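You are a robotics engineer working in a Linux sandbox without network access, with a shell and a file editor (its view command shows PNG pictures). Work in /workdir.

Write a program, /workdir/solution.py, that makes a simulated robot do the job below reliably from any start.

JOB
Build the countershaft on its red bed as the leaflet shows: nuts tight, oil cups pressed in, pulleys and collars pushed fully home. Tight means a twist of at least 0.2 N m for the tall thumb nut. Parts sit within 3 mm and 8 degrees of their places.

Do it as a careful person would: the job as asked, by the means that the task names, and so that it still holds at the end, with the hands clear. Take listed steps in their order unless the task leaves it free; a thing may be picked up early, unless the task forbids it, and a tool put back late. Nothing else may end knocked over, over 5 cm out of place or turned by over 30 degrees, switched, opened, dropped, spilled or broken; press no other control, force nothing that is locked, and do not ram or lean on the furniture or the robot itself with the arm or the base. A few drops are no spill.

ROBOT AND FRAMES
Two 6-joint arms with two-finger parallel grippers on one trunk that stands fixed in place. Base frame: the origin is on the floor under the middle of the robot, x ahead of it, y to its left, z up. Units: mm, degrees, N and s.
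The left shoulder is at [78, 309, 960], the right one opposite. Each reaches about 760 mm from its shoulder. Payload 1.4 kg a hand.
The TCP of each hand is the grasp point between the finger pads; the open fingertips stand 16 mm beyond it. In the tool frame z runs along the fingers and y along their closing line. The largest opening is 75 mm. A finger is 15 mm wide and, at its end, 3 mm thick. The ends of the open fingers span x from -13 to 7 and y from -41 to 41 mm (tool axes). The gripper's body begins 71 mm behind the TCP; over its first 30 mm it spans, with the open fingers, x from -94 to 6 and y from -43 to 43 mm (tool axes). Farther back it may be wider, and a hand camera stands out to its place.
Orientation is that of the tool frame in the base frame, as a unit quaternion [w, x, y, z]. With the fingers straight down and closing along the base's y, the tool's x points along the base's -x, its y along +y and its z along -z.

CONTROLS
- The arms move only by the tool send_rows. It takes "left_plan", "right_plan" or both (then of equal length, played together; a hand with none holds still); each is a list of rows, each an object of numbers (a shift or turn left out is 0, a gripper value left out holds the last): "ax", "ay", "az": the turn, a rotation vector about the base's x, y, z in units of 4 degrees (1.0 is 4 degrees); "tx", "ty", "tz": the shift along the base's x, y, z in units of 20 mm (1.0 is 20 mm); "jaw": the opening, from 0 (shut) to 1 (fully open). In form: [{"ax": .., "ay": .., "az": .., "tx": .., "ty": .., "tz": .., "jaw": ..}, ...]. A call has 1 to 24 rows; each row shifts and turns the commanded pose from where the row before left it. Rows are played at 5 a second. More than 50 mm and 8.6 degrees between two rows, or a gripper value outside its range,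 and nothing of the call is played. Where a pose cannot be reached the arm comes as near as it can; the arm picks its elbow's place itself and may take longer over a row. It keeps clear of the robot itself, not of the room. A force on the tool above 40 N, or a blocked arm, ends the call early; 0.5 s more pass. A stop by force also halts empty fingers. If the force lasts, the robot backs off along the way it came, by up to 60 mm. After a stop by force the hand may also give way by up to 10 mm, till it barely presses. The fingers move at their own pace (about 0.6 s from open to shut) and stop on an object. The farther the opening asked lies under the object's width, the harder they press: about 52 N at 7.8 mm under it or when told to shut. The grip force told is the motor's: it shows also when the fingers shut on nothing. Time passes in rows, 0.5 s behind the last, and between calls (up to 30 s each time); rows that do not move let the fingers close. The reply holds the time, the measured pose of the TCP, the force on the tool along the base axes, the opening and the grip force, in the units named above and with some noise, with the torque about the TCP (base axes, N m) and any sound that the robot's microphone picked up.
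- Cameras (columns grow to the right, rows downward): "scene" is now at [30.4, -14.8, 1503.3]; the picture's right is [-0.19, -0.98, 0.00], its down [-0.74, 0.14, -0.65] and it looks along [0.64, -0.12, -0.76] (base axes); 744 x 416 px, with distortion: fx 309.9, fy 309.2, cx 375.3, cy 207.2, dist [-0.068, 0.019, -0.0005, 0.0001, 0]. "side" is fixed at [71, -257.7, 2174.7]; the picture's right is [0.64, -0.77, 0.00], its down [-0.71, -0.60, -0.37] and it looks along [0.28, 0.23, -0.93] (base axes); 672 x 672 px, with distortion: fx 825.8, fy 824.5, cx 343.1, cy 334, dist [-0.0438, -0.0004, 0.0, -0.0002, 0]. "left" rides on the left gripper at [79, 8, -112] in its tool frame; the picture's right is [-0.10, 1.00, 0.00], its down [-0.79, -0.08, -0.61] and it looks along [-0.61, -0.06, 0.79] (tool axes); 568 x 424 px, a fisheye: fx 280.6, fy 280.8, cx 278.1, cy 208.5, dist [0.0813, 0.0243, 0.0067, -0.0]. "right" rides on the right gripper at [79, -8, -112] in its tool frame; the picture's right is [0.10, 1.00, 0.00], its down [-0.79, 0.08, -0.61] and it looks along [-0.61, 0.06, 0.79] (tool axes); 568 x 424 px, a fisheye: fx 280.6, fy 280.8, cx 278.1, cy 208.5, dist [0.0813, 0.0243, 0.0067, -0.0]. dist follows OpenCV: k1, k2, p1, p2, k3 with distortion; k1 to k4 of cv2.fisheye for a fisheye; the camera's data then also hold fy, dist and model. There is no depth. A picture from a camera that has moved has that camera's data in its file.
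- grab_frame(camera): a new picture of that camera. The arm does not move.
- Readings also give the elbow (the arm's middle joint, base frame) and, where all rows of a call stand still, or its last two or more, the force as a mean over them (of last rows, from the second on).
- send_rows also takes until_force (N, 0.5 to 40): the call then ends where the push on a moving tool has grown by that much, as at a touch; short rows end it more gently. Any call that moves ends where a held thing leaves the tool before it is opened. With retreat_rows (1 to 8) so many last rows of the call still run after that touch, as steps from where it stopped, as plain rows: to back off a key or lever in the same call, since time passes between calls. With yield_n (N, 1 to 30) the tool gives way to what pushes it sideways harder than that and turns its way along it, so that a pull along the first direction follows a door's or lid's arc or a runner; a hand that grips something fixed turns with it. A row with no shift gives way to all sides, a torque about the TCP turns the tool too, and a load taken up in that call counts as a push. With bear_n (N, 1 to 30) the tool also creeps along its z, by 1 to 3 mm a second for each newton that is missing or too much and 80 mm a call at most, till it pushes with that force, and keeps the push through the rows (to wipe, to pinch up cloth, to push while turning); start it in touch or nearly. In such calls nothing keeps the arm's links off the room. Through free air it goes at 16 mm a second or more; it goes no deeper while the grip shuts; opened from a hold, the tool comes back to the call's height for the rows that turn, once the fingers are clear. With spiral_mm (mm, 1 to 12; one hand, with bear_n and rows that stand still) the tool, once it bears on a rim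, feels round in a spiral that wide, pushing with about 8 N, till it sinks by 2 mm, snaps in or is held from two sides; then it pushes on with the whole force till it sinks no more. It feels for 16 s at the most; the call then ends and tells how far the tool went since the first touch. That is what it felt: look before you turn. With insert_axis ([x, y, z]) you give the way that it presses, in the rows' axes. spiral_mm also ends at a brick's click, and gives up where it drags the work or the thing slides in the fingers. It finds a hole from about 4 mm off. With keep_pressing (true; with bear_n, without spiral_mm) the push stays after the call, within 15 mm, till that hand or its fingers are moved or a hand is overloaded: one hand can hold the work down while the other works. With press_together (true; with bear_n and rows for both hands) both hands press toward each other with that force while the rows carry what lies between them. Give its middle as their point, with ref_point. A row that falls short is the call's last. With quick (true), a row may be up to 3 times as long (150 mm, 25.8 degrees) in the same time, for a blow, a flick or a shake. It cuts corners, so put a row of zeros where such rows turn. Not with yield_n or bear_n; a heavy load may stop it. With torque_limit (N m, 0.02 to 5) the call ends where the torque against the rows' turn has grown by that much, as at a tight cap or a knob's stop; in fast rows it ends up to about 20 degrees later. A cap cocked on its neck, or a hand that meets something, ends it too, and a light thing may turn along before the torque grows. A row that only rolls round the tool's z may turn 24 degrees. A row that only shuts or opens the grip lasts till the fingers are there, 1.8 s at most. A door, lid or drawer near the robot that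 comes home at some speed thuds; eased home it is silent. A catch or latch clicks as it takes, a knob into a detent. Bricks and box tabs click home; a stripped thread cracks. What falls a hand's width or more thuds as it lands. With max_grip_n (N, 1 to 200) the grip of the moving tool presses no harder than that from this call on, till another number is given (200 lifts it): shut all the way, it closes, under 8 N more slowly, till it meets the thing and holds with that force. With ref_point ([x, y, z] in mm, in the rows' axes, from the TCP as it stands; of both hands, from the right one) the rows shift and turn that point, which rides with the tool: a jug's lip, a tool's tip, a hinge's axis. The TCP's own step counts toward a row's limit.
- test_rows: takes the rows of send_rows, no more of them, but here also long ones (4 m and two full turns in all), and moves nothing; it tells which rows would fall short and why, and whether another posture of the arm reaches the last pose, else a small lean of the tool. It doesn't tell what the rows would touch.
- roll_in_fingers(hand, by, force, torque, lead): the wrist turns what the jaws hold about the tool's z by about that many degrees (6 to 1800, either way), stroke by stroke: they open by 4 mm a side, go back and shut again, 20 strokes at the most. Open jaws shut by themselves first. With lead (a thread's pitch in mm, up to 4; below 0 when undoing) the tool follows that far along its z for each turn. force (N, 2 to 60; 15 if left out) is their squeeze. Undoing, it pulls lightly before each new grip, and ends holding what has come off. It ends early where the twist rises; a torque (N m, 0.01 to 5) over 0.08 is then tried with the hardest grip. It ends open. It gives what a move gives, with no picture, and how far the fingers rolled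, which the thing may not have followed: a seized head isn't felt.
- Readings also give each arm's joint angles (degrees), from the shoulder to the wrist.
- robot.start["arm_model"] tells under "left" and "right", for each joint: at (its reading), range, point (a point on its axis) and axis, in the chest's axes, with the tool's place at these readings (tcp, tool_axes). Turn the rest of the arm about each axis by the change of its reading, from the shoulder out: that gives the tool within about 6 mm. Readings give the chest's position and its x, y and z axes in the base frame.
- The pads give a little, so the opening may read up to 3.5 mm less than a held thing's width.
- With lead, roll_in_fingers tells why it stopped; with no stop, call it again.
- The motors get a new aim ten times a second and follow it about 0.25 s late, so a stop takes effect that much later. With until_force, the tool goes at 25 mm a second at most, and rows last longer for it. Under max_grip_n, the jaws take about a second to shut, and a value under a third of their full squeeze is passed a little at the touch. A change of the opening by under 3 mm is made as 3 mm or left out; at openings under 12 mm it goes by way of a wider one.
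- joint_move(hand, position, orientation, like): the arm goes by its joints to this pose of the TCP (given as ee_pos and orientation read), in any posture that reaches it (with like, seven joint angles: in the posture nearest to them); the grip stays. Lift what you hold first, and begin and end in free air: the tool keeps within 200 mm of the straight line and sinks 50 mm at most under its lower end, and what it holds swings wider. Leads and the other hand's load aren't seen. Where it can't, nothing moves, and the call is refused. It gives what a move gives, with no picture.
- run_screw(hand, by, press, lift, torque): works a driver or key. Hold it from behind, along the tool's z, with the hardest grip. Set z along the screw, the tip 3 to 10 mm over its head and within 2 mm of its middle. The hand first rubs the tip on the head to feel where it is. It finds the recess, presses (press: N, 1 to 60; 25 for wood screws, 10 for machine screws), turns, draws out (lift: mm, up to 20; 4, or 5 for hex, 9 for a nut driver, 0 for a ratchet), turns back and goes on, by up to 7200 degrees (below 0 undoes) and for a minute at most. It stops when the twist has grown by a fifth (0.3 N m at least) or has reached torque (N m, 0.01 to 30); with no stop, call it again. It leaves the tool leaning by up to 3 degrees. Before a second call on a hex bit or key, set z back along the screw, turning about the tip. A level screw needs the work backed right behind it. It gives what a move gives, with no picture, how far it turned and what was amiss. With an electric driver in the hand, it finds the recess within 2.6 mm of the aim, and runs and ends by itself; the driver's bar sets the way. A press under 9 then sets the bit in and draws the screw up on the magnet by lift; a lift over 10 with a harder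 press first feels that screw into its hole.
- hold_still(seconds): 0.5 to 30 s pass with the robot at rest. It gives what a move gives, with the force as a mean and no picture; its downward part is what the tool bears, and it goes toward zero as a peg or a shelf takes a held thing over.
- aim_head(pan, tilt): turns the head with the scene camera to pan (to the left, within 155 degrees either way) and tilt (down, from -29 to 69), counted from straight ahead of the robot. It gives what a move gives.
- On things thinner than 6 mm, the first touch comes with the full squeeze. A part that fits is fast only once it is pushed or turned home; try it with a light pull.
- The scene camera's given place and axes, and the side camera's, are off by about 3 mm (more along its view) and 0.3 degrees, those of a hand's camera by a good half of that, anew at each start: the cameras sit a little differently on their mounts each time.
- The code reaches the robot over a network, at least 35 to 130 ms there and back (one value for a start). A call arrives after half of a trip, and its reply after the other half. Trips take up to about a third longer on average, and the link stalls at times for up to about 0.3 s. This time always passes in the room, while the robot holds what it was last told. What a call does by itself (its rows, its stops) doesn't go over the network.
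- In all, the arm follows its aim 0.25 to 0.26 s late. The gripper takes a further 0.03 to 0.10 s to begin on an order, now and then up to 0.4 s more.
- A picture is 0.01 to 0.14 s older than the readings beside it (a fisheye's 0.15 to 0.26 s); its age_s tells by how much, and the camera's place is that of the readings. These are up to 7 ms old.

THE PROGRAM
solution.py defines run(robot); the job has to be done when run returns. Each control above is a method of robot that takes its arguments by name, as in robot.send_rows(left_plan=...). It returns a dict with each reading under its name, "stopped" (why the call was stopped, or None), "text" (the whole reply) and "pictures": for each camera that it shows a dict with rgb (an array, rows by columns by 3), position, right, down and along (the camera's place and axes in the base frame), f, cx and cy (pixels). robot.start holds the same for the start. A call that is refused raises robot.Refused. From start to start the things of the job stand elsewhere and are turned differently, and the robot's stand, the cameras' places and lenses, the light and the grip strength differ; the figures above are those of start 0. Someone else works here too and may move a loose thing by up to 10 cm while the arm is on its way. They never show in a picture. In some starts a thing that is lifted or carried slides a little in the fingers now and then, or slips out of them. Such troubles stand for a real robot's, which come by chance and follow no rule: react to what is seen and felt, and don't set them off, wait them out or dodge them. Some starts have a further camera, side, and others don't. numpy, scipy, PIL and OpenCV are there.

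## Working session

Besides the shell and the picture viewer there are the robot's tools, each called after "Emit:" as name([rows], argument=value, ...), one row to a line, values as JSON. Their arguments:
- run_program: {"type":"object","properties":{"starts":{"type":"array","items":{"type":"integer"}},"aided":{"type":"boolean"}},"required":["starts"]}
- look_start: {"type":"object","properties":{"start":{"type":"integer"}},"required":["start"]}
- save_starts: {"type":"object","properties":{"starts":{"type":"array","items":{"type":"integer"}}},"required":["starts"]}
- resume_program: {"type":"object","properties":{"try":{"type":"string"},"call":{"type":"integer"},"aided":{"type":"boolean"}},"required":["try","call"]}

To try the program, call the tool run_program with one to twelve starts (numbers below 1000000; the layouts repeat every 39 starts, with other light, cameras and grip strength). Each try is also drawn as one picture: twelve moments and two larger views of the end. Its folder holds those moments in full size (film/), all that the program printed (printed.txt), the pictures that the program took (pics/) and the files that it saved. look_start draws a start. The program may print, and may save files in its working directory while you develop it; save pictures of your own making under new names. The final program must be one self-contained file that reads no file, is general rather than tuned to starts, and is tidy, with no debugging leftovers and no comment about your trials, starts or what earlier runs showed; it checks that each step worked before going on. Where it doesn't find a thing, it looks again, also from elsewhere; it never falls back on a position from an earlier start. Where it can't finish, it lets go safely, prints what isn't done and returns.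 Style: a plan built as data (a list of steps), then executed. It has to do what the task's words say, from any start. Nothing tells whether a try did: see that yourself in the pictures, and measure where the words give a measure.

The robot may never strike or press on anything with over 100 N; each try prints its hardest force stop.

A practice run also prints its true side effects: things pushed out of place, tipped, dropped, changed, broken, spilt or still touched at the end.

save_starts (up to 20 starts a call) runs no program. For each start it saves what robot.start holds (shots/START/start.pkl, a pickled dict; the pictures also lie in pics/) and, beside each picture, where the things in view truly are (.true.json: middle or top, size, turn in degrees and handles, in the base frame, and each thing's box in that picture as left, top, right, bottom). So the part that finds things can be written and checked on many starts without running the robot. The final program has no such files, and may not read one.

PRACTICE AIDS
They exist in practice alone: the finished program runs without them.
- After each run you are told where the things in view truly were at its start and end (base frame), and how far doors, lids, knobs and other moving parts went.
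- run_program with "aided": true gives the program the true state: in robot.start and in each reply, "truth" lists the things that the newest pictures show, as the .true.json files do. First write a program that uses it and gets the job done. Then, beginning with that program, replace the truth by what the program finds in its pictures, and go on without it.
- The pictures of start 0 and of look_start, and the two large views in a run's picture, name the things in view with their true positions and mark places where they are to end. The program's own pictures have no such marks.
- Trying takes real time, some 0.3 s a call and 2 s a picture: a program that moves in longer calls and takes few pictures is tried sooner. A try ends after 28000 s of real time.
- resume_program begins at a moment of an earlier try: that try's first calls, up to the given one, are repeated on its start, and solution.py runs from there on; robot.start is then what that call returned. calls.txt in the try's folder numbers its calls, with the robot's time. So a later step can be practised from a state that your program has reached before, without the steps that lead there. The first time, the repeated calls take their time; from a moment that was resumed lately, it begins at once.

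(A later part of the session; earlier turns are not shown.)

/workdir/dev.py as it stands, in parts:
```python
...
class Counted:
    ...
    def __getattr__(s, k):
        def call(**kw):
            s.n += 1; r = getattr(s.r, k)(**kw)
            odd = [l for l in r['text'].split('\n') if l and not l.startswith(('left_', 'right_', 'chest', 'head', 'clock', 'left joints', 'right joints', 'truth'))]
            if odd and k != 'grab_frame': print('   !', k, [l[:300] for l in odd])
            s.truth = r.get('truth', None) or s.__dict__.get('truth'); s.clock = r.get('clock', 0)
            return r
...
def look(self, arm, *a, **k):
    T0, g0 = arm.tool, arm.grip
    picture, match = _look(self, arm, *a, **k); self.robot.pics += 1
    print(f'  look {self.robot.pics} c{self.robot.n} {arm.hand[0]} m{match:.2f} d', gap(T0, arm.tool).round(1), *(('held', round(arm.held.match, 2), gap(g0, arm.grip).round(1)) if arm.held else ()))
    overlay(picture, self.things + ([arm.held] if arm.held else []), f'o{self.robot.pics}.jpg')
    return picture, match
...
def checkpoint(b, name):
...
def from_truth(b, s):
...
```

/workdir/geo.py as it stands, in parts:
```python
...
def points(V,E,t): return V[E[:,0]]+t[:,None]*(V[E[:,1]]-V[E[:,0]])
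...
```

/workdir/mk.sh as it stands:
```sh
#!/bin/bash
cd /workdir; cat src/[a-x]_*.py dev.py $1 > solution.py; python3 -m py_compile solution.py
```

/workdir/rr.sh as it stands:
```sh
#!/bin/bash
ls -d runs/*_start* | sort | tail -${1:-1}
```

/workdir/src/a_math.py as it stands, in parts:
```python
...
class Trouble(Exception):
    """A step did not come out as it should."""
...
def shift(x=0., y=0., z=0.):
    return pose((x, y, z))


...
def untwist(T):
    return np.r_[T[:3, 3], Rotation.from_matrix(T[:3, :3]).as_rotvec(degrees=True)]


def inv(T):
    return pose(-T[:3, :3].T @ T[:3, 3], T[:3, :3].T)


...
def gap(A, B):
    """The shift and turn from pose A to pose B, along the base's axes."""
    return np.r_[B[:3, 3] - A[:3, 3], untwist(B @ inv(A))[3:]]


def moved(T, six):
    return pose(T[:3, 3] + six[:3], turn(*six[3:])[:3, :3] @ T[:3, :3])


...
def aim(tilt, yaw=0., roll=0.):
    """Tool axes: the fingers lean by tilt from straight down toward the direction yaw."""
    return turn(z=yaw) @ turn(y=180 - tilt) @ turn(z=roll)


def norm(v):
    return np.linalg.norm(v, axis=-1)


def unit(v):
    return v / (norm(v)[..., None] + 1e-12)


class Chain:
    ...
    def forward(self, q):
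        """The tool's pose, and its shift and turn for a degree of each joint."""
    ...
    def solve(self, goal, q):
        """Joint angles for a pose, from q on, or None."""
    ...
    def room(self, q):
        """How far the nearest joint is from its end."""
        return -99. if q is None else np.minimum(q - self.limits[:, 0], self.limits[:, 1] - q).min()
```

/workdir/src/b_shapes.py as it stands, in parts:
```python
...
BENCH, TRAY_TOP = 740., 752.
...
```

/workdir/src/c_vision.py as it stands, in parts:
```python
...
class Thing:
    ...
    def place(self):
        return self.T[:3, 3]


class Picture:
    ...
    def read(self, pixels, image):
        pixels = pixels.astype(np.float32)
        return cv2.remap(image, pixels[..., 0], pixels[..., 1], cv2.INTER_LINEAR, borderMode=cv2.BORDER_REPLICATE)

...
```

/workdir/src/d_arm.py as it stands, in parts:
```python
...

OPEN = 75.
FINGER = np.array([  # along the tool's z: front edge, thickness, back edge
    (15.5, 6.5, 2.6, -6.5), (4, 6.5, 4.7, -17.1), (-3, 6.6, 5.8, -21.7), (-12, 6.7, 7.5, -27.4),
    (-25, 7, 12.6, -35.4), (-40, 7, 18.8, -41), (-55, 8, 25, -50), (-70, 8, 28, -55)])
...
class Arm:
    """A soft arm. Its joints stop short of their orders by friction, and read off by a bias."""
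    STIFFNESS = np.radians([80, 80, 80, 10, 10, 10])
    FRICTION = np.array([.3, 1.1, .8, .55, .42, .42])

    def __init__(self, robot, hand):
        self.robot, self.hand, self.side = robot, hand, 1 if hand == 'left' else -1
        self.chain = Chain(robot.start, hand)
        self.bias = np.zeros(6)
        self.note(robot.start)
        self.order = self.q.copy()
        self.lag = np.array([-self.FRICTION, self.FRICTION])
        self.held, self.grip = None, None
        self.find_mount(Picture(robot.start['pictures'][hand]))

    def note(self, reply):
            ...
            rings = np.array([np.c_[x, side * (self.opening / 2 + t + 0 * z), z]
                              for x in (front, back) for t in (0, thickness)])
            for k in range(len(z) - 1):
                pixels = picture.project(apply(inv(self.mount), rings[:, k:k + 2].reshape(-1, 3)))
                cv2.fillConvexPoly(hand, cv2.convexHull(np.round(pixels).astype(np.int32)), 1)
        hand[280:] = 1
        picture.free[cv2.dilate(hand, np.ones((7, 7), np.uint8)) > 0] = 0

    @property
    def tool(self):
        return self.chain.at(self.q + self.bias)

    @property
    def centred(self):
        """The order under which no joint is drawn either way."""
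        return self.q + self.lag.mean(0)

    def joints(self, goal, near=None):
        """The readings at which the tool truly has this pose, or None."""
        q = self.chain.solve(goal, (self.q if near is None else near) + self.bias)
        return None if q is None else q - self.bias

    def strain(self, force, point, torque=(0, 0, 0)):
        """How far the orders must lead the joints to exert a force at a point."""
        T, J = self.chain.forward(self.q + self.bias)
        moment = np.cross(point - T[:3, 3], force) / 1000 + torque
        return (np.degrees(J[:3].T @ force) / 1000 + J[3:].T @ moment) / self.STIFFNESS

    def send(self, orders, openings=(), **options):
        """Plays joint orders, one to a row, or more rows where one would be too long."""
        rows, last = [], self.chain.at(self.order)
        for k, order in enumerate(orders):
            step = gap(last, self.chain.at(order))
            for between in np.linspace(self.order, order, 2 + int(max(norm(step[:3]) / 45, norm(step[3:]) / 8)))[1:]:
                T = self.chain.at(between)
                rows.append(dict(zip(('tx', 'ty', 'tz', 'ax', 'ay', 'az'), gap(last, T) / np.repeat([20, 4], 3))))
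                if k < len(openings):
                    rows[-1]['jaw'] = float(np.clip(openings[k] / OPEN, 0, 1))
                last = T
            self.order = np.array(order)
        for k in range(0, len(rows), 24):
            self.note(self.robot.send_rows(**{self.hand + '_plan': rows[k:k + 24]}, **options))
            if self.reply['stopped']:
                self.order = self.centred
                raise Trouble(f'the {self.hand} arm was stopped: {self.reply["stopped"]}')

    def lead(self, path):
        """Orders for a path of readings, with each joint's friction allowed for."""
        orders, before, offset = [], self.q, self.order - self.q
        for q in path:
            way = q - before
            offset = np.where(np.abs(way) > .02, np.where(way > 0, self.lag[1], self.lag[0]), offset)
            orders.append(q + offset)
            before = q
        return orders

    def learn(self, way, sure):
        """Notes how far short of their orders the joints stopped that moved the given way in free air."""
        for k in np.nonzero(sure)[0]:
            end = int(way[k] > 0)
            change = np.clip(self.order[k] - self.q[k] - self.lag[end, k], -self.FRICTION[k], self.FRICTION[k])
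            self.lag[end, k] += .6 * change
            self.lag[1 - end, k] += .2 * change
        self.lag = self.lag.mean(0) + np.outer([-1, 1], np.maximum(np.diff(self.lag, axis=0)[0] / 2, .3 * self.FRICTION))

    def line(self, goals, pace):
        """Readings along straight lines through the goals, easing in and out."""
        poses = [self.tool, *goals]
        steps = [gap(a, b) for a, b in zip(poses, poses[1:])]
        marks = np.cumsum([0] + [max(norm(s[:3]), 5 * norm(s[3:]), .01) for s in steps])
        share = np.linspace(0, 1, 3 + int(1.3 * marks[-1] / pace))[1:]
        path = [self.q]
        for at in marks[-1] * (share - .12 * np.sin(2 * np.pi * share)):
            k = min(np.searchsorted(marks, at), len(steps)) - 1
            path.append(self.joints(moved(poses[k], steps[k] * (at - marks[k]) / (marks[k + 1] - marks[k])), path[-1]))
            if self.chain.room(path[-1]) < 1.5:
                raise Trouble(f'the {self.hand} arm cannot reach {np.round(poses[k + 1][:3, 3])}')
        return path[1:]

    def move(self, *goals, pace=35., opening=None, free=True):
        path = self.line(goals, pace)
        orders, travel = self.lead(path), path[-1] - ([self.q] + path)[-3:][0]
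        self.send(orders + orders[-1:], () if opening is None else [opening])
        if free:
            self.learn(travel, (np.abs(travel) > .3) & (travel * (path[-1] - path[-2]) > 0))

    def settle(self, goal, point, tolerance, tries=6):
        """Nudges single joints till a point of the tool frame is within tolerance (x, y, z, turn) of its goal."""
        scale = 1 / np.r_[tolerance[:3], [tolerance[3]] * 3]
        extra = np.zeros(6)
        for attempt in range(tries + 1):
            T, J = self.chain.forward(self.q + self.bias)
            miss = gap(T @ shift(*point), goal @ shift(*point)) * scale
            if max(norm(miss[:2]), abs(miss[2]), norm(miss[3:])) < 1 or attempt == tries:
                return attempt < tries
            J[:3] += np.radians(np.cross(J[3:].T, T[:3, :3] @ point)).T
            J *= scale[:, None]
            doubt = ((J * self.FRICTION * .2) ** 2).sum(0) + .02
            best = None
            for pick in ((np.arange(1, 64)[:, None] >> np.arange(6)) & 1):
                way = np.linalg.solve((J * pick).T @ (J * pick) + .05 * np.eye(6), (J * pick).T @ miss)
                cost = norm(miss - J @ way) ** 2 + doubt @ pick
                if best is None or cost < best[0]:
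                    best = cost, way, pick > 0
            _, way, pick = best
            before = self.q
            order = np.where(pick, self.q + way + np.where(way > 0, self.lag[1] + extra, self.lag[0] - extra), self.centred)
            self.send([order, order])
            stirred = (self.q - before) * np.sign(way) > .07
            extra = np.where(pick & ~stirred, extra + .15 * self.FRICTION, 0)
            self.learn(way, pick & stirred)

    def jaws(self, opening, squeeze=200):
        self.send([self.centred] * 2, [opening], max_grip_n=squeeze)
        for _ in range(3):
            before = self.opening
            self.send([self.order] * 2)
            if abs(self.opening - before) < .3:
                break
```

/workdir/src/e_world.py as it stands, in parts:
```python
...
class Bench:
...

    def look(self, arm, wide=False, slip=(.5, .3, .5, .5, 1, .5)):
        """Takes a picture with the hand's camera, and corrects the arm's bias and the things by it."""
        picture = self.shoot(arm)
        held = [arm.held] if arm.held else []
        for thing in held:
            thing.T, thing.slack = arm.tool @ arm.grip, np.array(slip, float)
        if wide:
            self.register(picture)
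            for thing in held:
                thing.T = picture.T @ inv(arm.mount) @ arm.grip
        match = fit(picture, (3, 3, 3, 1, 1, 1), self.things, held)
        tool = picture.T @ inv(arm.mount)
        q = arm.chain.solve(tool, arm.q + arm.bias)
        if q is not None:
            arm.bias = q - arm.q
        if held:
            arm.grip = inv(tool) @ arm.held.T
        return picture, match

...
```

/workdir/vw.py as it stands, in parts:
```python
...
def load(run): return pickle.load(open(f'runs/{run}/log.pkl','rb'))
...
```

```bash
cd /workdir && python3 - <<'E'
s=open('src/d_arm.py').read()
s=s.replace('''        self.held, self.grip = None, None
''','''        self.held, self.grip, self.load = None, None, 0.
        self.play = np.array([.1, 0, 0, 0, .04, .04])
''')
i=s.index("    @property\n    def tool"); 
s=s[:i]+'''    @property
    def pull(self):
        """For each joint, which way its motor draws it, from -1 to 1."""
        return np.clip((self.order - self.q - self.sag - self.lag.mean(0)) / (.6 * self.FRICTION), -1, 1)

    @property
    def error(self):
        """What the joints truly stand at beyond their readings."""
        return self.bias - self.play * self.pull - self.FLEX * (self.order - self.q)

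    @property
    def tool(self):
        return self.chain.at(self.q + self.error)

    @property
    def sag(self):
        return self.strain(self.load * UP)

    @property
    def eased(self):
        """The order under which the arm bears its load, pushes on nothing and stays where it is."""
        return self.q + self.sag + self.lag.mean(0) + np.array([.7, .3, .3, .3, .6, .6]) * self.FRICTION * self.pull

    def strain(self, force, point=None, torque=(0, 0, 0)):
        """How far the orders must lead the joints to exert a force at a point."""
        T, J = self.chain.forward(self.q + self.bias)
        moment = np.cross(np.zeros(3) if point is None else point - T[:3, 3], force) / 1000 + torque
        return (np.degrees(J[:3].T @ force) / 1000 + J[3:].T @ moment) / self.STIFFNESS

    def send(self, orders, openings=(), **options):
        """Plays joint orders, one to a row, or more rows where one would be too long."""
        rows, last = [], self.chain.at(self.order)
        for k, order in enumerate(orders):
            step = gap(last, self.chain.at(order))
            for between in np.linspace(self.order, order, 2 + int(max(norm(step[:3]) / 45, norm(step[3:]) / 8)))[1:]:
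                T = self.chain.at(between)
                rows.append(dict(zip(('tx', 'ty', 'tz', 'ax', 'ay', 'az'), gap(last, T) / np.repeat([20, 4], 3))))
                if k < len(openings) and openings[k] is not None:
                    rows[-1]['jaw'] = float(np.clip(openings[k] / OPEN, 0, 1))
                last = T
            self.order = np.array(order)
        for k in range(0, len(rows), 24):
            self.note(self.robot.send_rows(**{self.hand + '_plan': rows[k:k + 24]}, **options))
            if self.reply['stopped']:
                self.order = self.q + self.sag
                raise Trouble(f'the {self.hand} arm was stopped: {self.reply["stopped"]}')

    def jump(self, T):
        """Goes to a pose in free air by the joints. From then on the order is known exactly."""
        self.order = self.chain.solve(T, self.q)
        x, y, z, w = Rotation.from_matrix(T[:3, :3]).as_quat()
        self.note(self.robot.joint_move(hand=self.hand, position=T[:3, 3].tolist(), orientation=[w, x, y, z]))

    def line(self, goals, pace):
        """True joint angles along straight lines through the goals, easing in and out."""
        poses = [self.tool, *goals]
        steps = [gap(a, b) for a, b in zip(poses, poses[1:])]
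        marks = np.cumsum([0] + [max(norm(s[:3]), 5 * norm(s[3:]), .01) for s in steps])
        share = np.linspace(0, 1, 3 + int(1.3 * marks[-1] / pace))[1:]
        path = [self.q + self.error]
        for at in marks[-1] * (share - .12 * np.sin(2 * np.pi * share)):
            k = min(np.searchsorted(marks, at), len(steps)) - 1
            q = self.chain.solve(moved(poses[k], steps[k] * (at - marks[k]) / (marks[k + 1] - marks[k])), path[-1])
            if q is None or self.chain.room(q - self.bias) < 1.5:
                raise Trouble(f'the {self.hand} arm cannot reach {np.round(poses[k + 1][:3, 3])}')
            path.append(q)
        return path

    def lead(self, path):
        """Orders for a path of true joint angles, allowing for friction, play and load."""
        orders, side, anchor = [], self.pull, path[0]
        for q in path[1:]:
            stirs = np.abs(q - anchor) > .05
            side, anchor = np.where(stirs, np.sign(q - anchor), side), np.where(stirs, q, anchor)
            lag = self.lag.mean(0) + side * (self.lag[1] - self.lag[0]) / 2
            lag += np.degrees(self.chain.forward(q)[1][2]) * self.load / 1000 / self.STIFFNESS
            orders.append(q - self.bias + self.play * side + (1 + self.FLEX) * lag)
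        return orders

    def move(self, *goals, pace=35., opening=None, free=True):
        path = self.line(goals, pace)
        orders = self.lead(path)
        self.send(orders + orders[-1:], [opening])
        travel = path[-1] - path[-4:][0]
        for k in np.nonzero(free & (np.abs(travel) > self.FRICTION) & (travel * (path[-1] - path[-2]) > 0))[0]:
            end, limit = int(travel[k] > 0), self.FRICTION[k]
            change = np.clip(self.order[k] - self.q[k] - self.sag[k] - self.lag[end, k], -limit, limit)
            self.lag[[end, 1 - end], k] += [.25 * change, .05 * change]

    def reach(self, goal, point=(0, 0, 0), across=1., upright=2., tries=6):
        """Comes to a pose, again and again, till a point of the tool frame is near enough."""
        extra = np.zeros(6)
        for _ in range(tries):
            miss = gap(self.tool @ shift(*point), goal @ shift(*point))
            if norm(miss[:2]) < across and abs(miss[2]) < upright and norm(miss[3:]) < 2:
                return True
            start = self.q + self.error
            end = self.chain.solve(goal, start)
            order = self.lead([start, end])[0] + extra * np.sign(end - start)
            self.send([order, order])
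            stuck = np.abs(self.q + self.error - start) < np.minimum(.3 * np.abs(end - start) - .03, .1)
            extra = np.where(stuck, extra + .15 * self.FRICTION, 0)
        return False

    def jaws(self, opening, squeeze=200):
        self.send([self.eased] * 4, [None, opening], max_grip_n=squeeze)
        for _ in range(4):
            before = self.opening
            self.send([self.order])
            if abs(self.opening - before) < .3:
                break
'''
s=s.replace("    FRICTION = np.array([.3, 1.1, .8, .55, .42, .42])\n","    FRICTION = np.array([.3, 1.1, .7, .5, .42, .42])\n    FLEX = np.array([.04, .04, .04, .01, .01, .01])\n")
s=s.replace("OPEN = 75.\n","OPEN = 75.\nUP = np.array([0., 0, 1])\n")
open('src/d_arm.py','w').write(s)
s=open('src/e_world.py').read()
s=s.replace('''        if q is not None:
            arm.bias = q - arm.q
''','''        if q is not None:
            arm.bias = arm.bias + q - arm.q - arm.error
''')
s=s.replace("slip=(.5, .3, .5, .5, 1, .5)","slip=(.2, .2, .2, .2, .3, .2)")
open('src/e_world.py','w').write(s)
s=open('dev.py').read()
s=s.replace("s.clock = r.get('clock', 0)","s.clock = r.get('clock', s.__dict__.get('clock'))")
s=s.replace("T0, g0 = arm.tool, arm.grip","T0, g0, b0 = arm.tool, arm.grip, arm.bias.copy()")
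s=s.replace("gap(T0, arm.tool).round(1), *","gap(T0, arm.tool).round(1), 'b0 %.2f p %.1f' % ((arm.bias - b0)[0], arm.pull[0]), *")
open('dev.py','w').write(s)
E
cat > src/f_hands.py <<'E'


# ---------------------------------------------------------------- taking and placing

def take(bench, arm, thing, hold, width, weight, squeeze=200, spare=16):
    """Grips a thing with the tool at the pose `hold` in the thing's frame, and lifts it."""
    high = max(BENCH + 135, thing.place[2] + 60)
    above = shift(z=high - thing.place[2]) @ thing.T @ hold
    arm.move(shift(z=max(high - arm.tool[2, 3], 0)) @ arm.tool, above, shift(z=35) @ thing.T @ hold, opening=width + spare)
    bench.look(arm)
    arm.move(shift(z=2) @ thing.T @ hold, pace=12)
    ok = arm.reach(thing.T @ hold, across=1.2, upright=1.2, tries=10)
    print('  take', thing.kind, ok, gap(arm.tool, thing.T @ hold).round(1), 'c', bench.robot.n)
    arm.jaws(0, squeeze)
    thing.slack = np.array([.7, 1, .15, 1, 1, 1.5])
    bench.look(arm)
    bench.things.remove(thing)
    arm.held, arm.grip, arm.load = thing, inv(arm.tool) @ thing.T, weight
    print('  opening', arm.opening, arm.reply[arm.hand + '_finger_force'], 'hold off', gap(hold, inv(arm.grip)).round(1))
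    arm.move(shift(z=20) @ arm.tool, shift(z=high - thing.place[2]) @ arm.tool, pace=20, free=False)
    u = arm.strain(UP); print('  load extra', ((arm.order - arm.q - arm.sag - arm.lag.mean(0) - arm.pull * (arm.lag[1] - arm.lag[0]) / 2) / u)[1:4], arm.reply[arm.hand + '_force'])


def offset(arm, seat, way):
    """How far the held thing is from its seat along the way in, and its shift across that."""
    miss = (arm.tool @ arm.grip)[:3, 3] - seat[:3, 3]
    return -miss @ way, miss - (miss @ way) * way


def peck(bench, arm, seat, way, rim, force=5., tries=8, good=lambda: True):
    """Brings the held thing in past its rim, correcting each stroke by where the last one ended."""
    fix = np.zeros(3)
    for attempt in range(tries):
        def goal(out, aside=0.):
            sideways = unit(np.cross(UP, arm.tool[:3, 3] - arm.chain.points[0]))
            return shift(*(fix - out * way + aside * sideways)) @ seat() @ inv(arm.grip)
        if attempt:
            arm.move(shift(*(-way * (rim + 12 - offset(arm, seat(), way)[0]))) @ arm.tool, pace=12, free=False)
        arm.move(goal(rim + 16, 6), pace=20)
        if not attempt:
            bench.look(arm)
        orders = arm.lead(arm.line([goal(rim + 7), goal(rim - 3)], 4))
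        push = arm.strain(force * way, (arm.tool @ arm.grip)[:3, 3])
        arm.send(orders + orders[-1:])
        print('  landed', *offset(arm, seat(), way))
        arm.send([orders[-1] + s * push for s in (.25, .5, .75, 1, 1, 1)])
        print('  pushed', *offset(arm, seat(), way))
        bench.look(arm)
        out, across = offset(arm, seat(), way)
        print('  peck', attempt, round(out, 1), across, 'part', untwist(inv(seat()) @ arm.tool @ arm.grip))
        if out < rim - 2.5 and good():
            return
        fix -= across
    raise Trouble(f'the {arm.held.kind} does not go in')


def let_go(bench, arm, seat, spare=10, back=(0, 0, 35)):
    thing = arm.held
    arm.load = 0.
    arm.jaws(arm.opening + spare)
    arm.held, thing.T, thing.slack = None, seat, np.array([.5, 1, 1, 1, 3, 1])
    bench.things.append(thing)
    arm.move(shift(*back) @ arm.tool, pace=12, free=False)
    bench.look(arm)
    print('  placed', thing.kind, round(thing.match, 2), untwist(inv(seat) @ thing.T))
    thing.slack = np.array([.1, .1, .1, .1, .1, .1])


def least_tilt(arm, goals, tilts=range(20, 50, 3)):
    """The least tilt at which all poses of goals(tilt) are well within reach."""
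    for tilt in tilts:
        joints = [arm.chain.solve(T, EASY) for T in goals(tilt)]
        if all(q is not None and arm.chain.room(q - arm.bias) > 8 and q[2] - arm.bias[2] > 42 for q in joints):
            return tilt
    raise Trouble('out of reach')


EASY = np.array([15., 50, 70, 20, 90, 0])
E
cat > x3.py <<'E'
def find(b,kind,side): return [t for t in b.things if t.kind==kind and (t.place[1]-30)*side>120][0]
def carry(b,a,p,hold,width,weight,seat,rim,**k):
    tilt=least_tilt(a,lambda t:[p.T@hold(t),shift(z=80)@p.T@hold(t),seat()@hold(t),shift(z=70)@seat()@hold(t)])
    print('==',p.kind,a.hand,'tilt',tilt)
    take(b,a,p,hold(tilt),width,weight)
    a.move(shift(z=max(rim+25,50))@seat()@inv(a.grip))
    peck(b,a,seat,-UP,rim,**k)
def park(a): a.move(shift(z=25)@a.tool,shift(450,30+260*a.side,900)@aim(30))
def setup(robot,s):
    b=Bench(Counted(robot)); from_truth(b,s)
    for a in b.arms.values():
        a.jump(shift(420,30+300*a.side,960)@aim(10)); a.move(shift(560,30+230*a.side,900)@aim(30)); b.look(a,True); b.look(a); print(a.bias)
    return b
def run(robot):
    t0=time.time(); b=setup(robot,0)
    at=lambda y,z,x=0:lambda:b.bed.T@shift(x,y,z)
    for a in b.arms.values():
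        seat=at(55*a.side,66); carry(b,a,find(b,'lower shell',a.side),lambda t:shift(-6,0,1)@aim(t),35,.4,seat,10.2); let_go(b,a,seat()); park(a)
    checkpoint(b,'lower')
    a=b.arms['left']; seat=at(0,66); p=b.shaft
    roll=max((90,-90),key=lambda r:a.chain.room(a.chain.solve(seat()@aim(35,0,r),EASY+[0,0,0,0,0,-r])))
    hold=lambda t:aim(t,0,roll)@shift(z=-5)
    carry(b,a,p,hold,24,5,seat,6.5); let_go(b,a,seat()); park(a)
    checkpoint(b,'shaft')
    for a in b.arms.values():
        seat=at(55*a.side,66); carry(b,a,find(b,'upper shell',a.side),lambda t:aim(t)@shift(z=-28.5),35,.4,seat,6.3,force=2,good=lambda:abs((inv(seat())@a.tool@a.grip)[1,3])<.5); let_go(b,a,seat()); park(a)
    checkpoint(b,'upper')
    for a in b.arms.values():
        seat=at(55*a.side,66); carry(b,a,find(b,'cap',a.side),lambda t:shift(-7,0,19)@aim(t)@shift(x=0,z=-14),28,1.5,seat,26); let_go(b,a,seat()); park(a)
    checkpoint(b,'cap'); print(time.time()-t0)
E
./mk.sh x3.py
```

```text
(no output)
```

Emit:
run_program(starts=[0])

```text
start 0: the program crashed; ended at 24 s after 19 calls; force stops 0; side effects: none; picture: runs/012_start0/film.png
truly, at the start (base frame, mm): countershaft bed middle [587.0, 4.0, 786.0], turned -92.0 degrees; bearing shell middle [465.0, 212.0, 765.0], turned -90.0 degrees; bearing shell middle [530.0, 212.0, 761.0], turned -90.0 degrees; bearing cap middle [615.0, 212.0, 765.0], turned -90.0 degrees; bearing shell middle [465.0, -152.0, 765.0], turned -90.0 degrees; bearing shell middle [530.0, -152.0, 761.0], turned -90.0 degrees; bearing cap middle [615.0, -152.0, 765.0], turned -90.0 degrees; stepped countershaft middle [479.0, 27.0, 774.0], turned -87.0 degrees; brass spacer ring middle [465.0, 348.0, 765.0], turned -90.0 degrees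; vee pulley middle [551.0, 348.0, 781.0], turned -90.0 degrees; black stop collar middle [636.0, 348.0, 767.0], turned -90.0 degrees; flanged belt pulley middle [499.0, -288.0, 779.0], turned -90.0 degrees; black stop collar middle [600.0, -288.0, 767.0], turned -90.0 degrees; tall thumb nut middle [465.0, 280.0, 766.0], turned -90.0 degrees; tall thumb nut middle [530.0, 280.0, 766.0], turned -90.0 degrees; oil cup middle [615.0, 280.0, 769.0], turned -90.0 degrees
truly, at the end (base frame, mm): countershaft bed middle [587.0, 4.0, 786.0], turned -92.0 degrees; bearing shell middle [599.0, 170.0, 755.0], turned 43.0 degrees; bearing shell middle [530.0, 212.0, 761.0], turned -90.0 degrees; bearing cap middle [615.0, 212.0, 765.0], turned -91.0 degrees; bearing shell middle [465.0, -152.0, 765.0], turned -90.0 degrees; bearing shell middle [530.0, -152.0, 761.0], turned -90.0 degrees; bearing cap middle [615.0, -152.0, 765.0], turned -90.0 degrees; stepped countershaft middle [479.0, 27.0, 774.0], turned -87.0 degrees; brass spacer ring middle [465.0, 348.0, 765.0], turned -90.0 degrees; vee pulley middle [551.0, 348.0, 781.0], turned -90.0 degrees; black stop collar middle [636.0, 348.0, 767.0], turned -90.0 degrees; flanged belt pulley middle [499.0, -288.0, 779.0], turned -90.0 degrees; black stop collar middle [600.0, -288.0, 767.0], turned -90.0 degrees; tall thumb nut middle [465.0, 280.0, 766.0], turned -90.0 degrees; tall thumb nut middle [530.0, 280.0, 766.0], turned -90.0 degrees; oil cup middle [615.0, 280.0, 769.0], turned -90.0 degrees
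  look 1 c3 l m0.79 d [-2.6 -0.4  3.4  2.1 -1.1 -1.9] b0 0.70 p 1.0
  look 2 c4 l m0.78 d [ 0.   0.   0.1 -0.   0.  -0. ] b0 -0.01 p 1.0
[ 0.69 -1.59  2.12 -1.56  1.28 -2.19]
  look 3 c7 r m0.81 d [-2.  -4.9 -4.8  0.4  3.3  1.2] b0 -1.02 p 1.0
  look 4 c8 r m0.81 d [ 0.  -0.   0.1 -0.   0.   0. ] b0 -0.00 p 1.0
[-1.02  2.43 -3.93  4.55 -2.02 -1.47]
== lower shell left tilt 32
  look 5 c10 l m0.76 d [ 2.1 -1.7  1.  -0.  -0.  -0. ] b0 0.17 p 1.0
  take lower shell True [-0.6 -0.4  0.1  0.1  0.2 -0. ] c 14
  look 6 c17 l m0.74 d [-0.6 -0.4 -0.5  0.1  0.  -0.1] b0 0.09 p -0.7
  opening 34.5 51.8 hold off [-0.4  0.1 -0.7 -0.1  0.1 -0.3]
solution.py:701: RuntimeWarning: divide by zero encountered in divide
  u = arm.strain(UP); print('  load extra', ((arm.order - arm.q - arm.sag - arm.lag.mean(0) - arm.pull * (arm.lag[1] - arm.lag[0]) / 2) / u)[1:4], arm.reply[arm.hand + '_force'])
  load extra [-1.03  1.71 -0.3 ] [0.6, -0.8, -1.2]
   ! send_rows ['heard: thud', 'stopped in row 7 (left hand): the held thing left the tool; the commanded pose is now the measured one']
Traceback (most recent call last):
  File "solution.py", line 847, in run
    seat=at(55*a.side,66); carry(b,a,find(b,'lower shell',a.side),lambda t:shift(-6,0,1)@aim(t),35,.4,seat,10.2); let_go(b,a,seat()); park(a)
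                           ~~~~~^^^^^^^^^^^^^^^^^^^^^^^^^^^^^^^^^^^^^^^^^^^^^^^^^^^^^^^^^^^^^^^^^^^^^^^^^^^^^^^^
  File "solution.py", line 835, in carry
    a.move(shift(z=max(rim+25,50))@seat()@inv(a.grip))
    ~~~~~~^^^^^^^^^^^^^^^^^^^^^^^^^^^^^^^^^^^^^^^^^^^^
  File "solution.py", line 598, in move
    self.send(orders + orders[-1:], [opening])
    ~~~~~~~~~^^^^^^^^^^^^^^^^^^^^^^^^^^^^^^^^^
  File "solution.py", line 561, in send
    raise Trouble(f'the {self.hand} arm was stopped: {self.reply["stopped"]}')
<run_path>.Trouble: the left arm was stopped: stopped in row 7 (left hand): the held thing left the tool; the commanded pose is now the measured one
```

```bash
cd /workdir; cat $(./rr.sh)/printed.txt | cut -c1-200
```

```text
  look 1 c3 l m0.79 d [-2.6 -0.4  3.4  2.1 -1.1 -1.9] b0 0.70 p 1.0
  look 2 c4 l m0.78 d [ 0.   0.   0.1 -0.   0.  -0. ] b0 -0.01 p 1.0
[ 0.69 -1.59  2.12 -1.56  1.28 -2.19]
  look 3 c7 r m0.81 d [-2.  -4.9 -4.8  0.4  3.3  1.2] b0 -1.02 p 1.0
  look 4 c8 r m0.81 d [ 0.  -0.   0.1 -0.   0.   0. ] b0 -0.00 p 1.0
[-1.02  2.43 -3.93  4.55 -2.02 -1.47]
== lower shell left tilt 32
  look 5 c10 l m0.76 d [ 2.1 -1.7  1.  -0.  -0.  -0. ] b0 0.17 p 1.0
  take lower shell True [-0.6 -0.4  0.1  0.1  0.2 -0. ] c 14
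  look 6 c17 l m0.74 d [-0.6 -0.4 -0.5  0.1  0.  -0.1] b0 0.09 p -0.7
  opening 34.5 51.8 hold off [-0.4  0.1 -0.7 -0.1  0.1 -0.3]
solution.py:701: RuntimeWarning: divide by zero encountered in divide
  u = arm.strain(UP); print('  load extra', ((arm.order - arm.q - arm.sag - arm.lag.mean(0) - arm.pull * (arm.lag[1] - arm.lag[0]) / 2) / u)[1:4], arm.reply[arm.hand + '_force'])
  load extra [-1.03  1.71 -0.3 ] [0.6, -0.8, -1.2]
   ! send_rows ['heard: thud', 'stopped in row 7 (left hand): the held thing left the tool; the commanded pose is now the measured one']
Traceback (most recent call last):
  File "solution.py", line 847, in run
    seat=at(55*a.side,66); carry(b,a,find(b,'lower shell',a.side),lambda t:shift(-6,0,1)@aim(t),35,.4,seat,10.2); let_go(b,a,seat()); park(a)
                           ~~~~~^^^^^^^^^^^^^^^^^^^^^^^^^^^^^^^^^^^^^^^^^^^^^^^^^^^^^^^^^^^^^^^^^^^^^^^^^^^^^^^^
  File "solution.py", line 835, in carry
    a.move(shift(z=max(rim+25,50))@seat()@inv(a.grip))
    ~~~~~~^^^^^^^^^^^^^^^^^^^^^^^^^^^^^^^^^^^^^^^^^^^^
  File "solution.py", line 598, in move
    self.send(orders + orders[-1:], [opening])
    ~~~~~~~~~^^^^^^^^^^^^^^^^^^^^^^^^^^^^^^^^^
  File "solution.py", line 561, in send
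    raise Trouble(f'the {self.hand} arm was stopped: {self.reply["stopped"]}')
<run_path>.Trouble: the left arm was stopped: stopped in row 7 (left hand): the held thing left the tool; the commanded pose is now the measured one
```

```bash
cd /workdir && ls && wc -l src/*.py dev.py x3.py && cat src/a_math.py src/b_shapes.py
```

```text
__pycache__
ba.py
ba0.pkl
ba1.pkl
ba2.pkl
ba2.py
beds.npy
crop.py
dev.py
explib.py
fing.py
geo.py
kin.py
lib.py
mk.sh
models.py
mont.py
pics
r9.npy
rr.sh
runs
shots
solution.py
src
start0
t.py
v
vw.py
x1.py
x2.py
x3.py
  118 src/a_math.py
  162 src/b_shapes.py
  159 src/c_vision.py
  187 src/d_arm.py
   54 src/e_world.py
   78 src/f_hands.py
   71 dev.py
   30 x3.py
  859 total
"""Builds the countershaft on its bed.

Lengths are in mm, angles in degrees, forces in N. A pose is a 4 x 4 matrix. In the frame of the
bed and of every part, y runs along the shaft and z points up.
"""
import cv2
import numpy as np
from scipy.spatial.transform import Rotation

HANDS = ('left', 'right')


class Trouble(Exception):
    """A step did not come out as it should."""


# ---------------------------------------------------------------- poses

def pose(place=(0, 0, 0), axes=None):
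    T = np.eye(4)
    T[:3, 3] = place
    if axes is not None:
        T[:3, :3] = axes
    return T


def shift(x=0., y=0., z=0.):
    return pose((x, y, z))


def turn(x=0., y=0., z=0.):
    return pose(axes=cv2.Rodrigues(np.radians([x, y, z]).astype(float))[0])


def twist(six):
    return shift(*six[:3]) @ turn(*six[3:])


def untwist(T):
    return np.r_[T[:3, 3], Rotation.from_matrix(T[:3, :3]).as_rotvec(degrees=True)]


def inv(T):
    return pose(-T[:3, :3].T @ T[:3, 3], T[:3, :3].T)


def apply(T, points):
    return np.asarray(points, float) @ T[:3, :3].T + T[:3, 3]


def gap(A, B):
    """The shift and turn from pose A to pose B, along the base's axes."""
    return np.r_[B[:3, 3] - A[:3, 3], untwist(B @ inv(A))[3:]]


def moved(T, six):
    return pose(T[:3, 3] + six[:3], turn(*six[3:])[:3, :3] @ T[:3, :3])


def heading(T):
    return np.degrees(np.arctan2(-T[0, 1], T[1, 1]))


def aim(tilt, yaw=0., roll=0.):
    """Tool axes: the fingers lean by tilt from straight down toward the direction yaw."""
    return turn(z=yaw) @ turn(y=180 - tilt) @ turn(z=roll)


def norm(v):
    return np.linalg.norm(v, axis=-1)


def unit(v):
    return v / (norm(v)[..., None] + 1e-12)


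class Chain:
    """The joints of one arm."""
    JOINTS = [0, 1, 3, 4, 5, 6]

    def __init__(self, start, hand):
        model = start['arm_model'][hand]
        chest = pose(start['chest position'], np.transpose(start['chest axes']))
        self.rest, self.limits, axes, points = (
            np.array(model[key], float)[self.JOINTS] for key in ('at', 'range', 'axis', 'point'))
        self.axes = unit(axes @ chest[:3, :3].T)
        self.points = apply(chest, points)
        self.tool = chest @ pose(model['tcp'], Rotation.from_matrix(np.transpose(model['tool_axes'])).as_matrix())

    def forward(self, q):
        """The tool's pose, and its shift and turn for a degree of each joint."""
        T, axes, points = np.eye(4), np.empty((6, 3)), np.empty((6, 3))
        for k in range(6):
            axes[k], points[k] = T[:3, :3] @ self.axes[k], apply(T, self.points[k])
            R = cv2.Rodrigues(self.axes[k] * np.radians(q[k] - self.rest[k]))[0]
            T = T @ pose(self.points[k] - R @ self.points[k], R)
        T = T @ self.tool
        return T, np.vstack([np.radians(np.cross(axes, T[:3, 3] - points)).T, axes.T])

    def at(self, q):
        return self.forward(q)[0]

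    def solve(self, goal, q):
        """Joint angles for a pose, from q on, or None."""
        q = np.array(q, float)
        for _ in range(40):
            T, J = self.forward(q)
            miss = gap(T, goal)
            if np.abs(miss).max() < .005:
                return q
            step = np.linalg.solve(J.T @ J + .002 * np.eye(6), J.T @ miss)
            q += step * min(1, 20 / np.abs(step).max())
            q[2] = max(q[2], 2)
        return None

    def room(self, q):
        """How far the nearest joint is from its end."""
        return -99. if q is None else np.minimum(q - self.limits[:, 0], self.limits[:, 1] - q).min()


# ---------------------------------------------------------------- shapes of the parts

def arc(r, start, end, count, centre=(0, 0)):
    a = np.radians(np.linspace(start, end, count))
    return np.c_[r * np.cos(a), r * np.sin(a)] + centre


def circle(r, centre=(0, 0)):
    return arc(r * 1.0015, 0, 360, 41, centre)[:-1]


class Slab:
    """An outline with holes, drawn out along y or z. Shading counts by `matt` for its edges."""

    def __init__(self, axis, low, high, outline, holes=(), top=None, rims=(True, True), matt=1.):
        self.order = [0, 1, 2] if axis == 'z' else [0, 2, 1]
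        self.low, self.high, self.rims, self.matt = low, high, rims, matt
        self.loops, corners, inner = [], [], []
        for k, lower in enumerate([outline, *holes]):
            lower = np.asarray(lower, float)
            upper = lower if top is None or k else top
            after = np.roll(lower, -1, 0)
            if ((lower[:, 0] * after[:, 1] - lower[:, 1] * after[:, 0]).sum() > 0) != (k == 0):
                lower, upper = lower[::-1], upper[::-1]
            self.loops.append(lower)
            corners.append(np.c_[np.vstack([lower, upper]), np.repeat([low, high], len(lower))][:, self.order])
            mid = (lower + upper) / 2 if high - low > 2.5 else min(lower, upper, key=lambda a: np.ptp(a[:, 0]))
            out = unit(np.roll(mid, -1, 0) - mid)[:, ::-1] * [1, -1]
            both = out + np.roll(out, 1, 0)
            inner.append(mid - .15 * both / np.maximum((both * out).sum(1), .3)[:, None])
        self.corners = np.vstack(corners)
        self.starts = np.vstack(inner)
        self.sides = np.vstack([np.roll(loop, -1, 0) - loop for loop in inner])
        self.box = np.r_[self.starts.min(0), low + .12], np.r_[self.starts.max(0), high - .12]

    def hides(self, eye, points):
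        eye = eye[self.order]
        rays = points[:, self.order] - eye
        rays[np.abs(rays) < 1e-9] = 1e-9
        a, b = (self.box[0] - eye) / rays, (self.box[1] - eye) / rays
        enter, leave = np.maximum(np.minimum(a, b), 0), np.minimum(np.maximum(a, b), 1)
        hidden = enter.max(1) < leave.min(1)
        if hidden.any():
            ray, w, side = rays[hidden], self.starts - eye[:2], self.sides
            cross = ray[:, :1] * side[:, 1] - ray[:, 1:2] * side[:, 0] + 1e-12
            t = (w[:, 0] * side[:, 1] - w[:, 1] * side[:, 0]) / cross
            u = (w[:, 0] * ray[:, 1:2] - w[:, 1] * ray[:, :1]) / cross
            hit = (u >= 0) & (u < 1) & (t > enter[hidden, 2:])
            hidden[hidden] = (hit & (t < leave[hidden, 2:])).any(1) | (hit.sum(1) % 2 == 1)
        return hidden


class Shape:
    """A solid made of slabs, with the edges that a camera would see."""

    def __init__(self, slabs):
        self.slabs = slabs
        self.corners = np.vstack([s.corners for s in slabs])
        self.matt = np.concatenate([np.full(len(s.corners), s.matt) for s in slabs])
        sharp, smooth, first = [], [], 0
        for slab in slabs:
            for k, loop in enumerate(slab.loops):
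                n = len(loop)
                here = first + np.arange(n)
                after, before = np.roll(here, -1), np.roll(here, 1)
                along = unit(np.roll(loop, -1, 0) - loop)
                soft = (along * np.roll(along, 1, 0)).sum(1) > .95
                for end, level in enumerate((slab.low, slab.high)):
                    goes_on = k and any(len(s.loops) > 1 and (s.high, s.low)[end] == level for s in slabs)
                    if slab.rims[end] and not goes_on:
                        sharp += zip(here + end * n, after + end * n)
                sharp += zip(here[~soft], here[~soft] + n)
                if k == 0:
                    smooth += zip(here[soft], here[soft] + n, before[soft], after[soft])
                first += 2 * n
        once = {tuple(np.round((self.corners[a] + self.corners[b]) * 10)): (a, b) for a, b in sharp}
        self.sharp = np.array(list(once.values()))
        self.smooth = np.array(smooth, int).reshape(-1, 4)
        self.centre = (self.corners.min(0) + self.corners.max(0)) / 2
        self.radius = norm(self.corners - self.centre).max()

    def edges(self, eye):
        a, b, before, after = (self.corners[self.smooth[:, k]] for k in range(4))
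        across = np.cross(b - a, eye - a)
        grazed = ((before - a) * across).sum(1) * ((after - a) * across).sum(1) > 0
        return np.vstack([self.sharp, self.smooth[grazed, :2]])

    def hides(self, eye, points):
        rays = points - eye
        t = np.clip(rays @ (self.centre - eye) / (rays * rays).sum(1), 0, 1)
        near = norm(eye + t[:, None] * rays - self.centre) < self.radius
        if near.any():
            near[near] = np.any([slab.hides(eye, points[near]) for slab in self.slabs], 0)
        return near


def block(x0, x1, y0, y1, top):
    return Slab('z', 0, top, [(x0, y0), (x1, y0), (x1, y1), (x0, y1)])


def lathe(axis, profile, bore=None, centre=(0, 0), **looks):
    holes = [circle(bore, centre)] if bore else []
    return [Slab(axis, h0, h1, circle(r0, centre), holes, circle(r1, centre), **looks)
            for (h0, r0), (h1, r1) in zip(profile, profile[1:]) if h1 > h0]


def wheel(half_profile, bore=None, **looks):
    return lathe('y', [(-h, r) for h, r in half_profile[::-1]] + half_profile, bore, **looks)


BENCH, TRAY_TOP = 740., 752.
PEDESTAL, AXIS, STUD, STUD_TOP = 55., 66., 30., 92.
EAR, CAP_TOP, NUT_TOP, CUP_TOP = 12., 26., 29.1, 31.
SHOULDER, SHAFT_END = 73.4, 124.


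def bed_slabs():
    side = np.vstack([[(-45.9, 15.5), (45.9, 15.5), (41.25, 65.9)], arc(14.2, 0, -180, 17, (0, 65.9)), [(-41.25, 65.9)]])
    slabs = [block(-54.4, 54.4, -84.7, 84.7, 15.5)]
    for y in (-PEDESTAL, PEDESTAL):
        slabs.append(Slab('y', y - 13.95, y + 13.95, side))
        for x in (-STUD, STUD):
            slabs += lathe('z', [(AXIS, 3.7), (91.2, 3.7)], centre=(x, y), rims=(True, False), matt=.12)
            slabs += lathe('z', [(91.2, 3), (91.9, 3)], centre=(x, y), rims=(False, True))
    return slabs


def cap_slabs():
    right = [(41, 0), (41, EAR), (20.5, EAR), (13.25, 25.9)]
    side = np.vstack([right, [(-x, z) for x, z in right[::-1]], arc(14.4, 180, 0, 17)])
    holes = [(-STUD, EAR, 4.4), (STUD, EAR, 4.4), (0, 25.9, 3.15)]
    return [Slab('y', -13.95, 13.95, side)] + [
        Slab('z', z - .01, z, circle(r, (x, 0)), rims=(False, True)) for x, z, r in holes]


def shell_slabs(sweep):
    def half(outer, inner):
        return np.vstack([arc(outer, 0, sweep, 19), arc(inner, sweep, 0, 19)])
    return [Slab('y', -17.4, -14.55, half(17.5, 10.2), rims=(True, False)),
            Slab('y', -14.55, 14.55, half(13.9, 10.2), rims=(False, False), matt=.5),
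            Slab('y', 14.55, 17.4, half(17.5, 10.2), rims=(False, True))] + [
        Slab('y', y - .005, y + .005, half(17.5, 13.9), rims=(True, False)) for y in (-14.55, 14.55)]


SHAPES = {kind: Shape(slabs) for kind, slabs in {
    'bed': bed_slabs(),
    'cap': cap_slabs(),
    'lower shell': shell_slabs(-180),
    'upper shell': shell_slabs(180),
    'shaft': wheel([(36.35, 12), (36.35, 9.85), (73.3, 9.85), (73.3, 7.85), (123, 7.85)], matt=.15),
    'nut': lathe('z', [(0, 7.2), (17.1, 7.2), (17.1, 12.3), (NUT_TOP, 12.3)], 4.3),
    'oil cup': lathe('z', [(0, 3), (10, 3), (10, 5.5), (13.2, 5.5), (13.2, 7.9), (28, 7.9), (28, 8.45), (30.6, 8.45)], matt=.3),
    'spacer': wheel([(4.7, 12.95)], 8.1),
    'collar': wheel([(6, 15.2)], 8.2),
    'vee pulley': wheel([(3.15, 19.25), (6.45, 28.75), (9.75, 28.75)], 8.3),
    'flanged pulley': wheel([(12.2, 21.7), (12.2, 26.65), (14.7, 26.65)], 10),
    'tray': [block(-139.65, 139.65, -104.55, 104.55, 11.5)],
    'rest': [block(-29.6, 29.6, -99.55, 99.55, 11.4)] + [
        block(4.6 * a, 15.8 * a, 50.3 * b, 62.9 * b, 26.6) for a in (-1, 1) for b in (-1, 1)],
}.items()}
```

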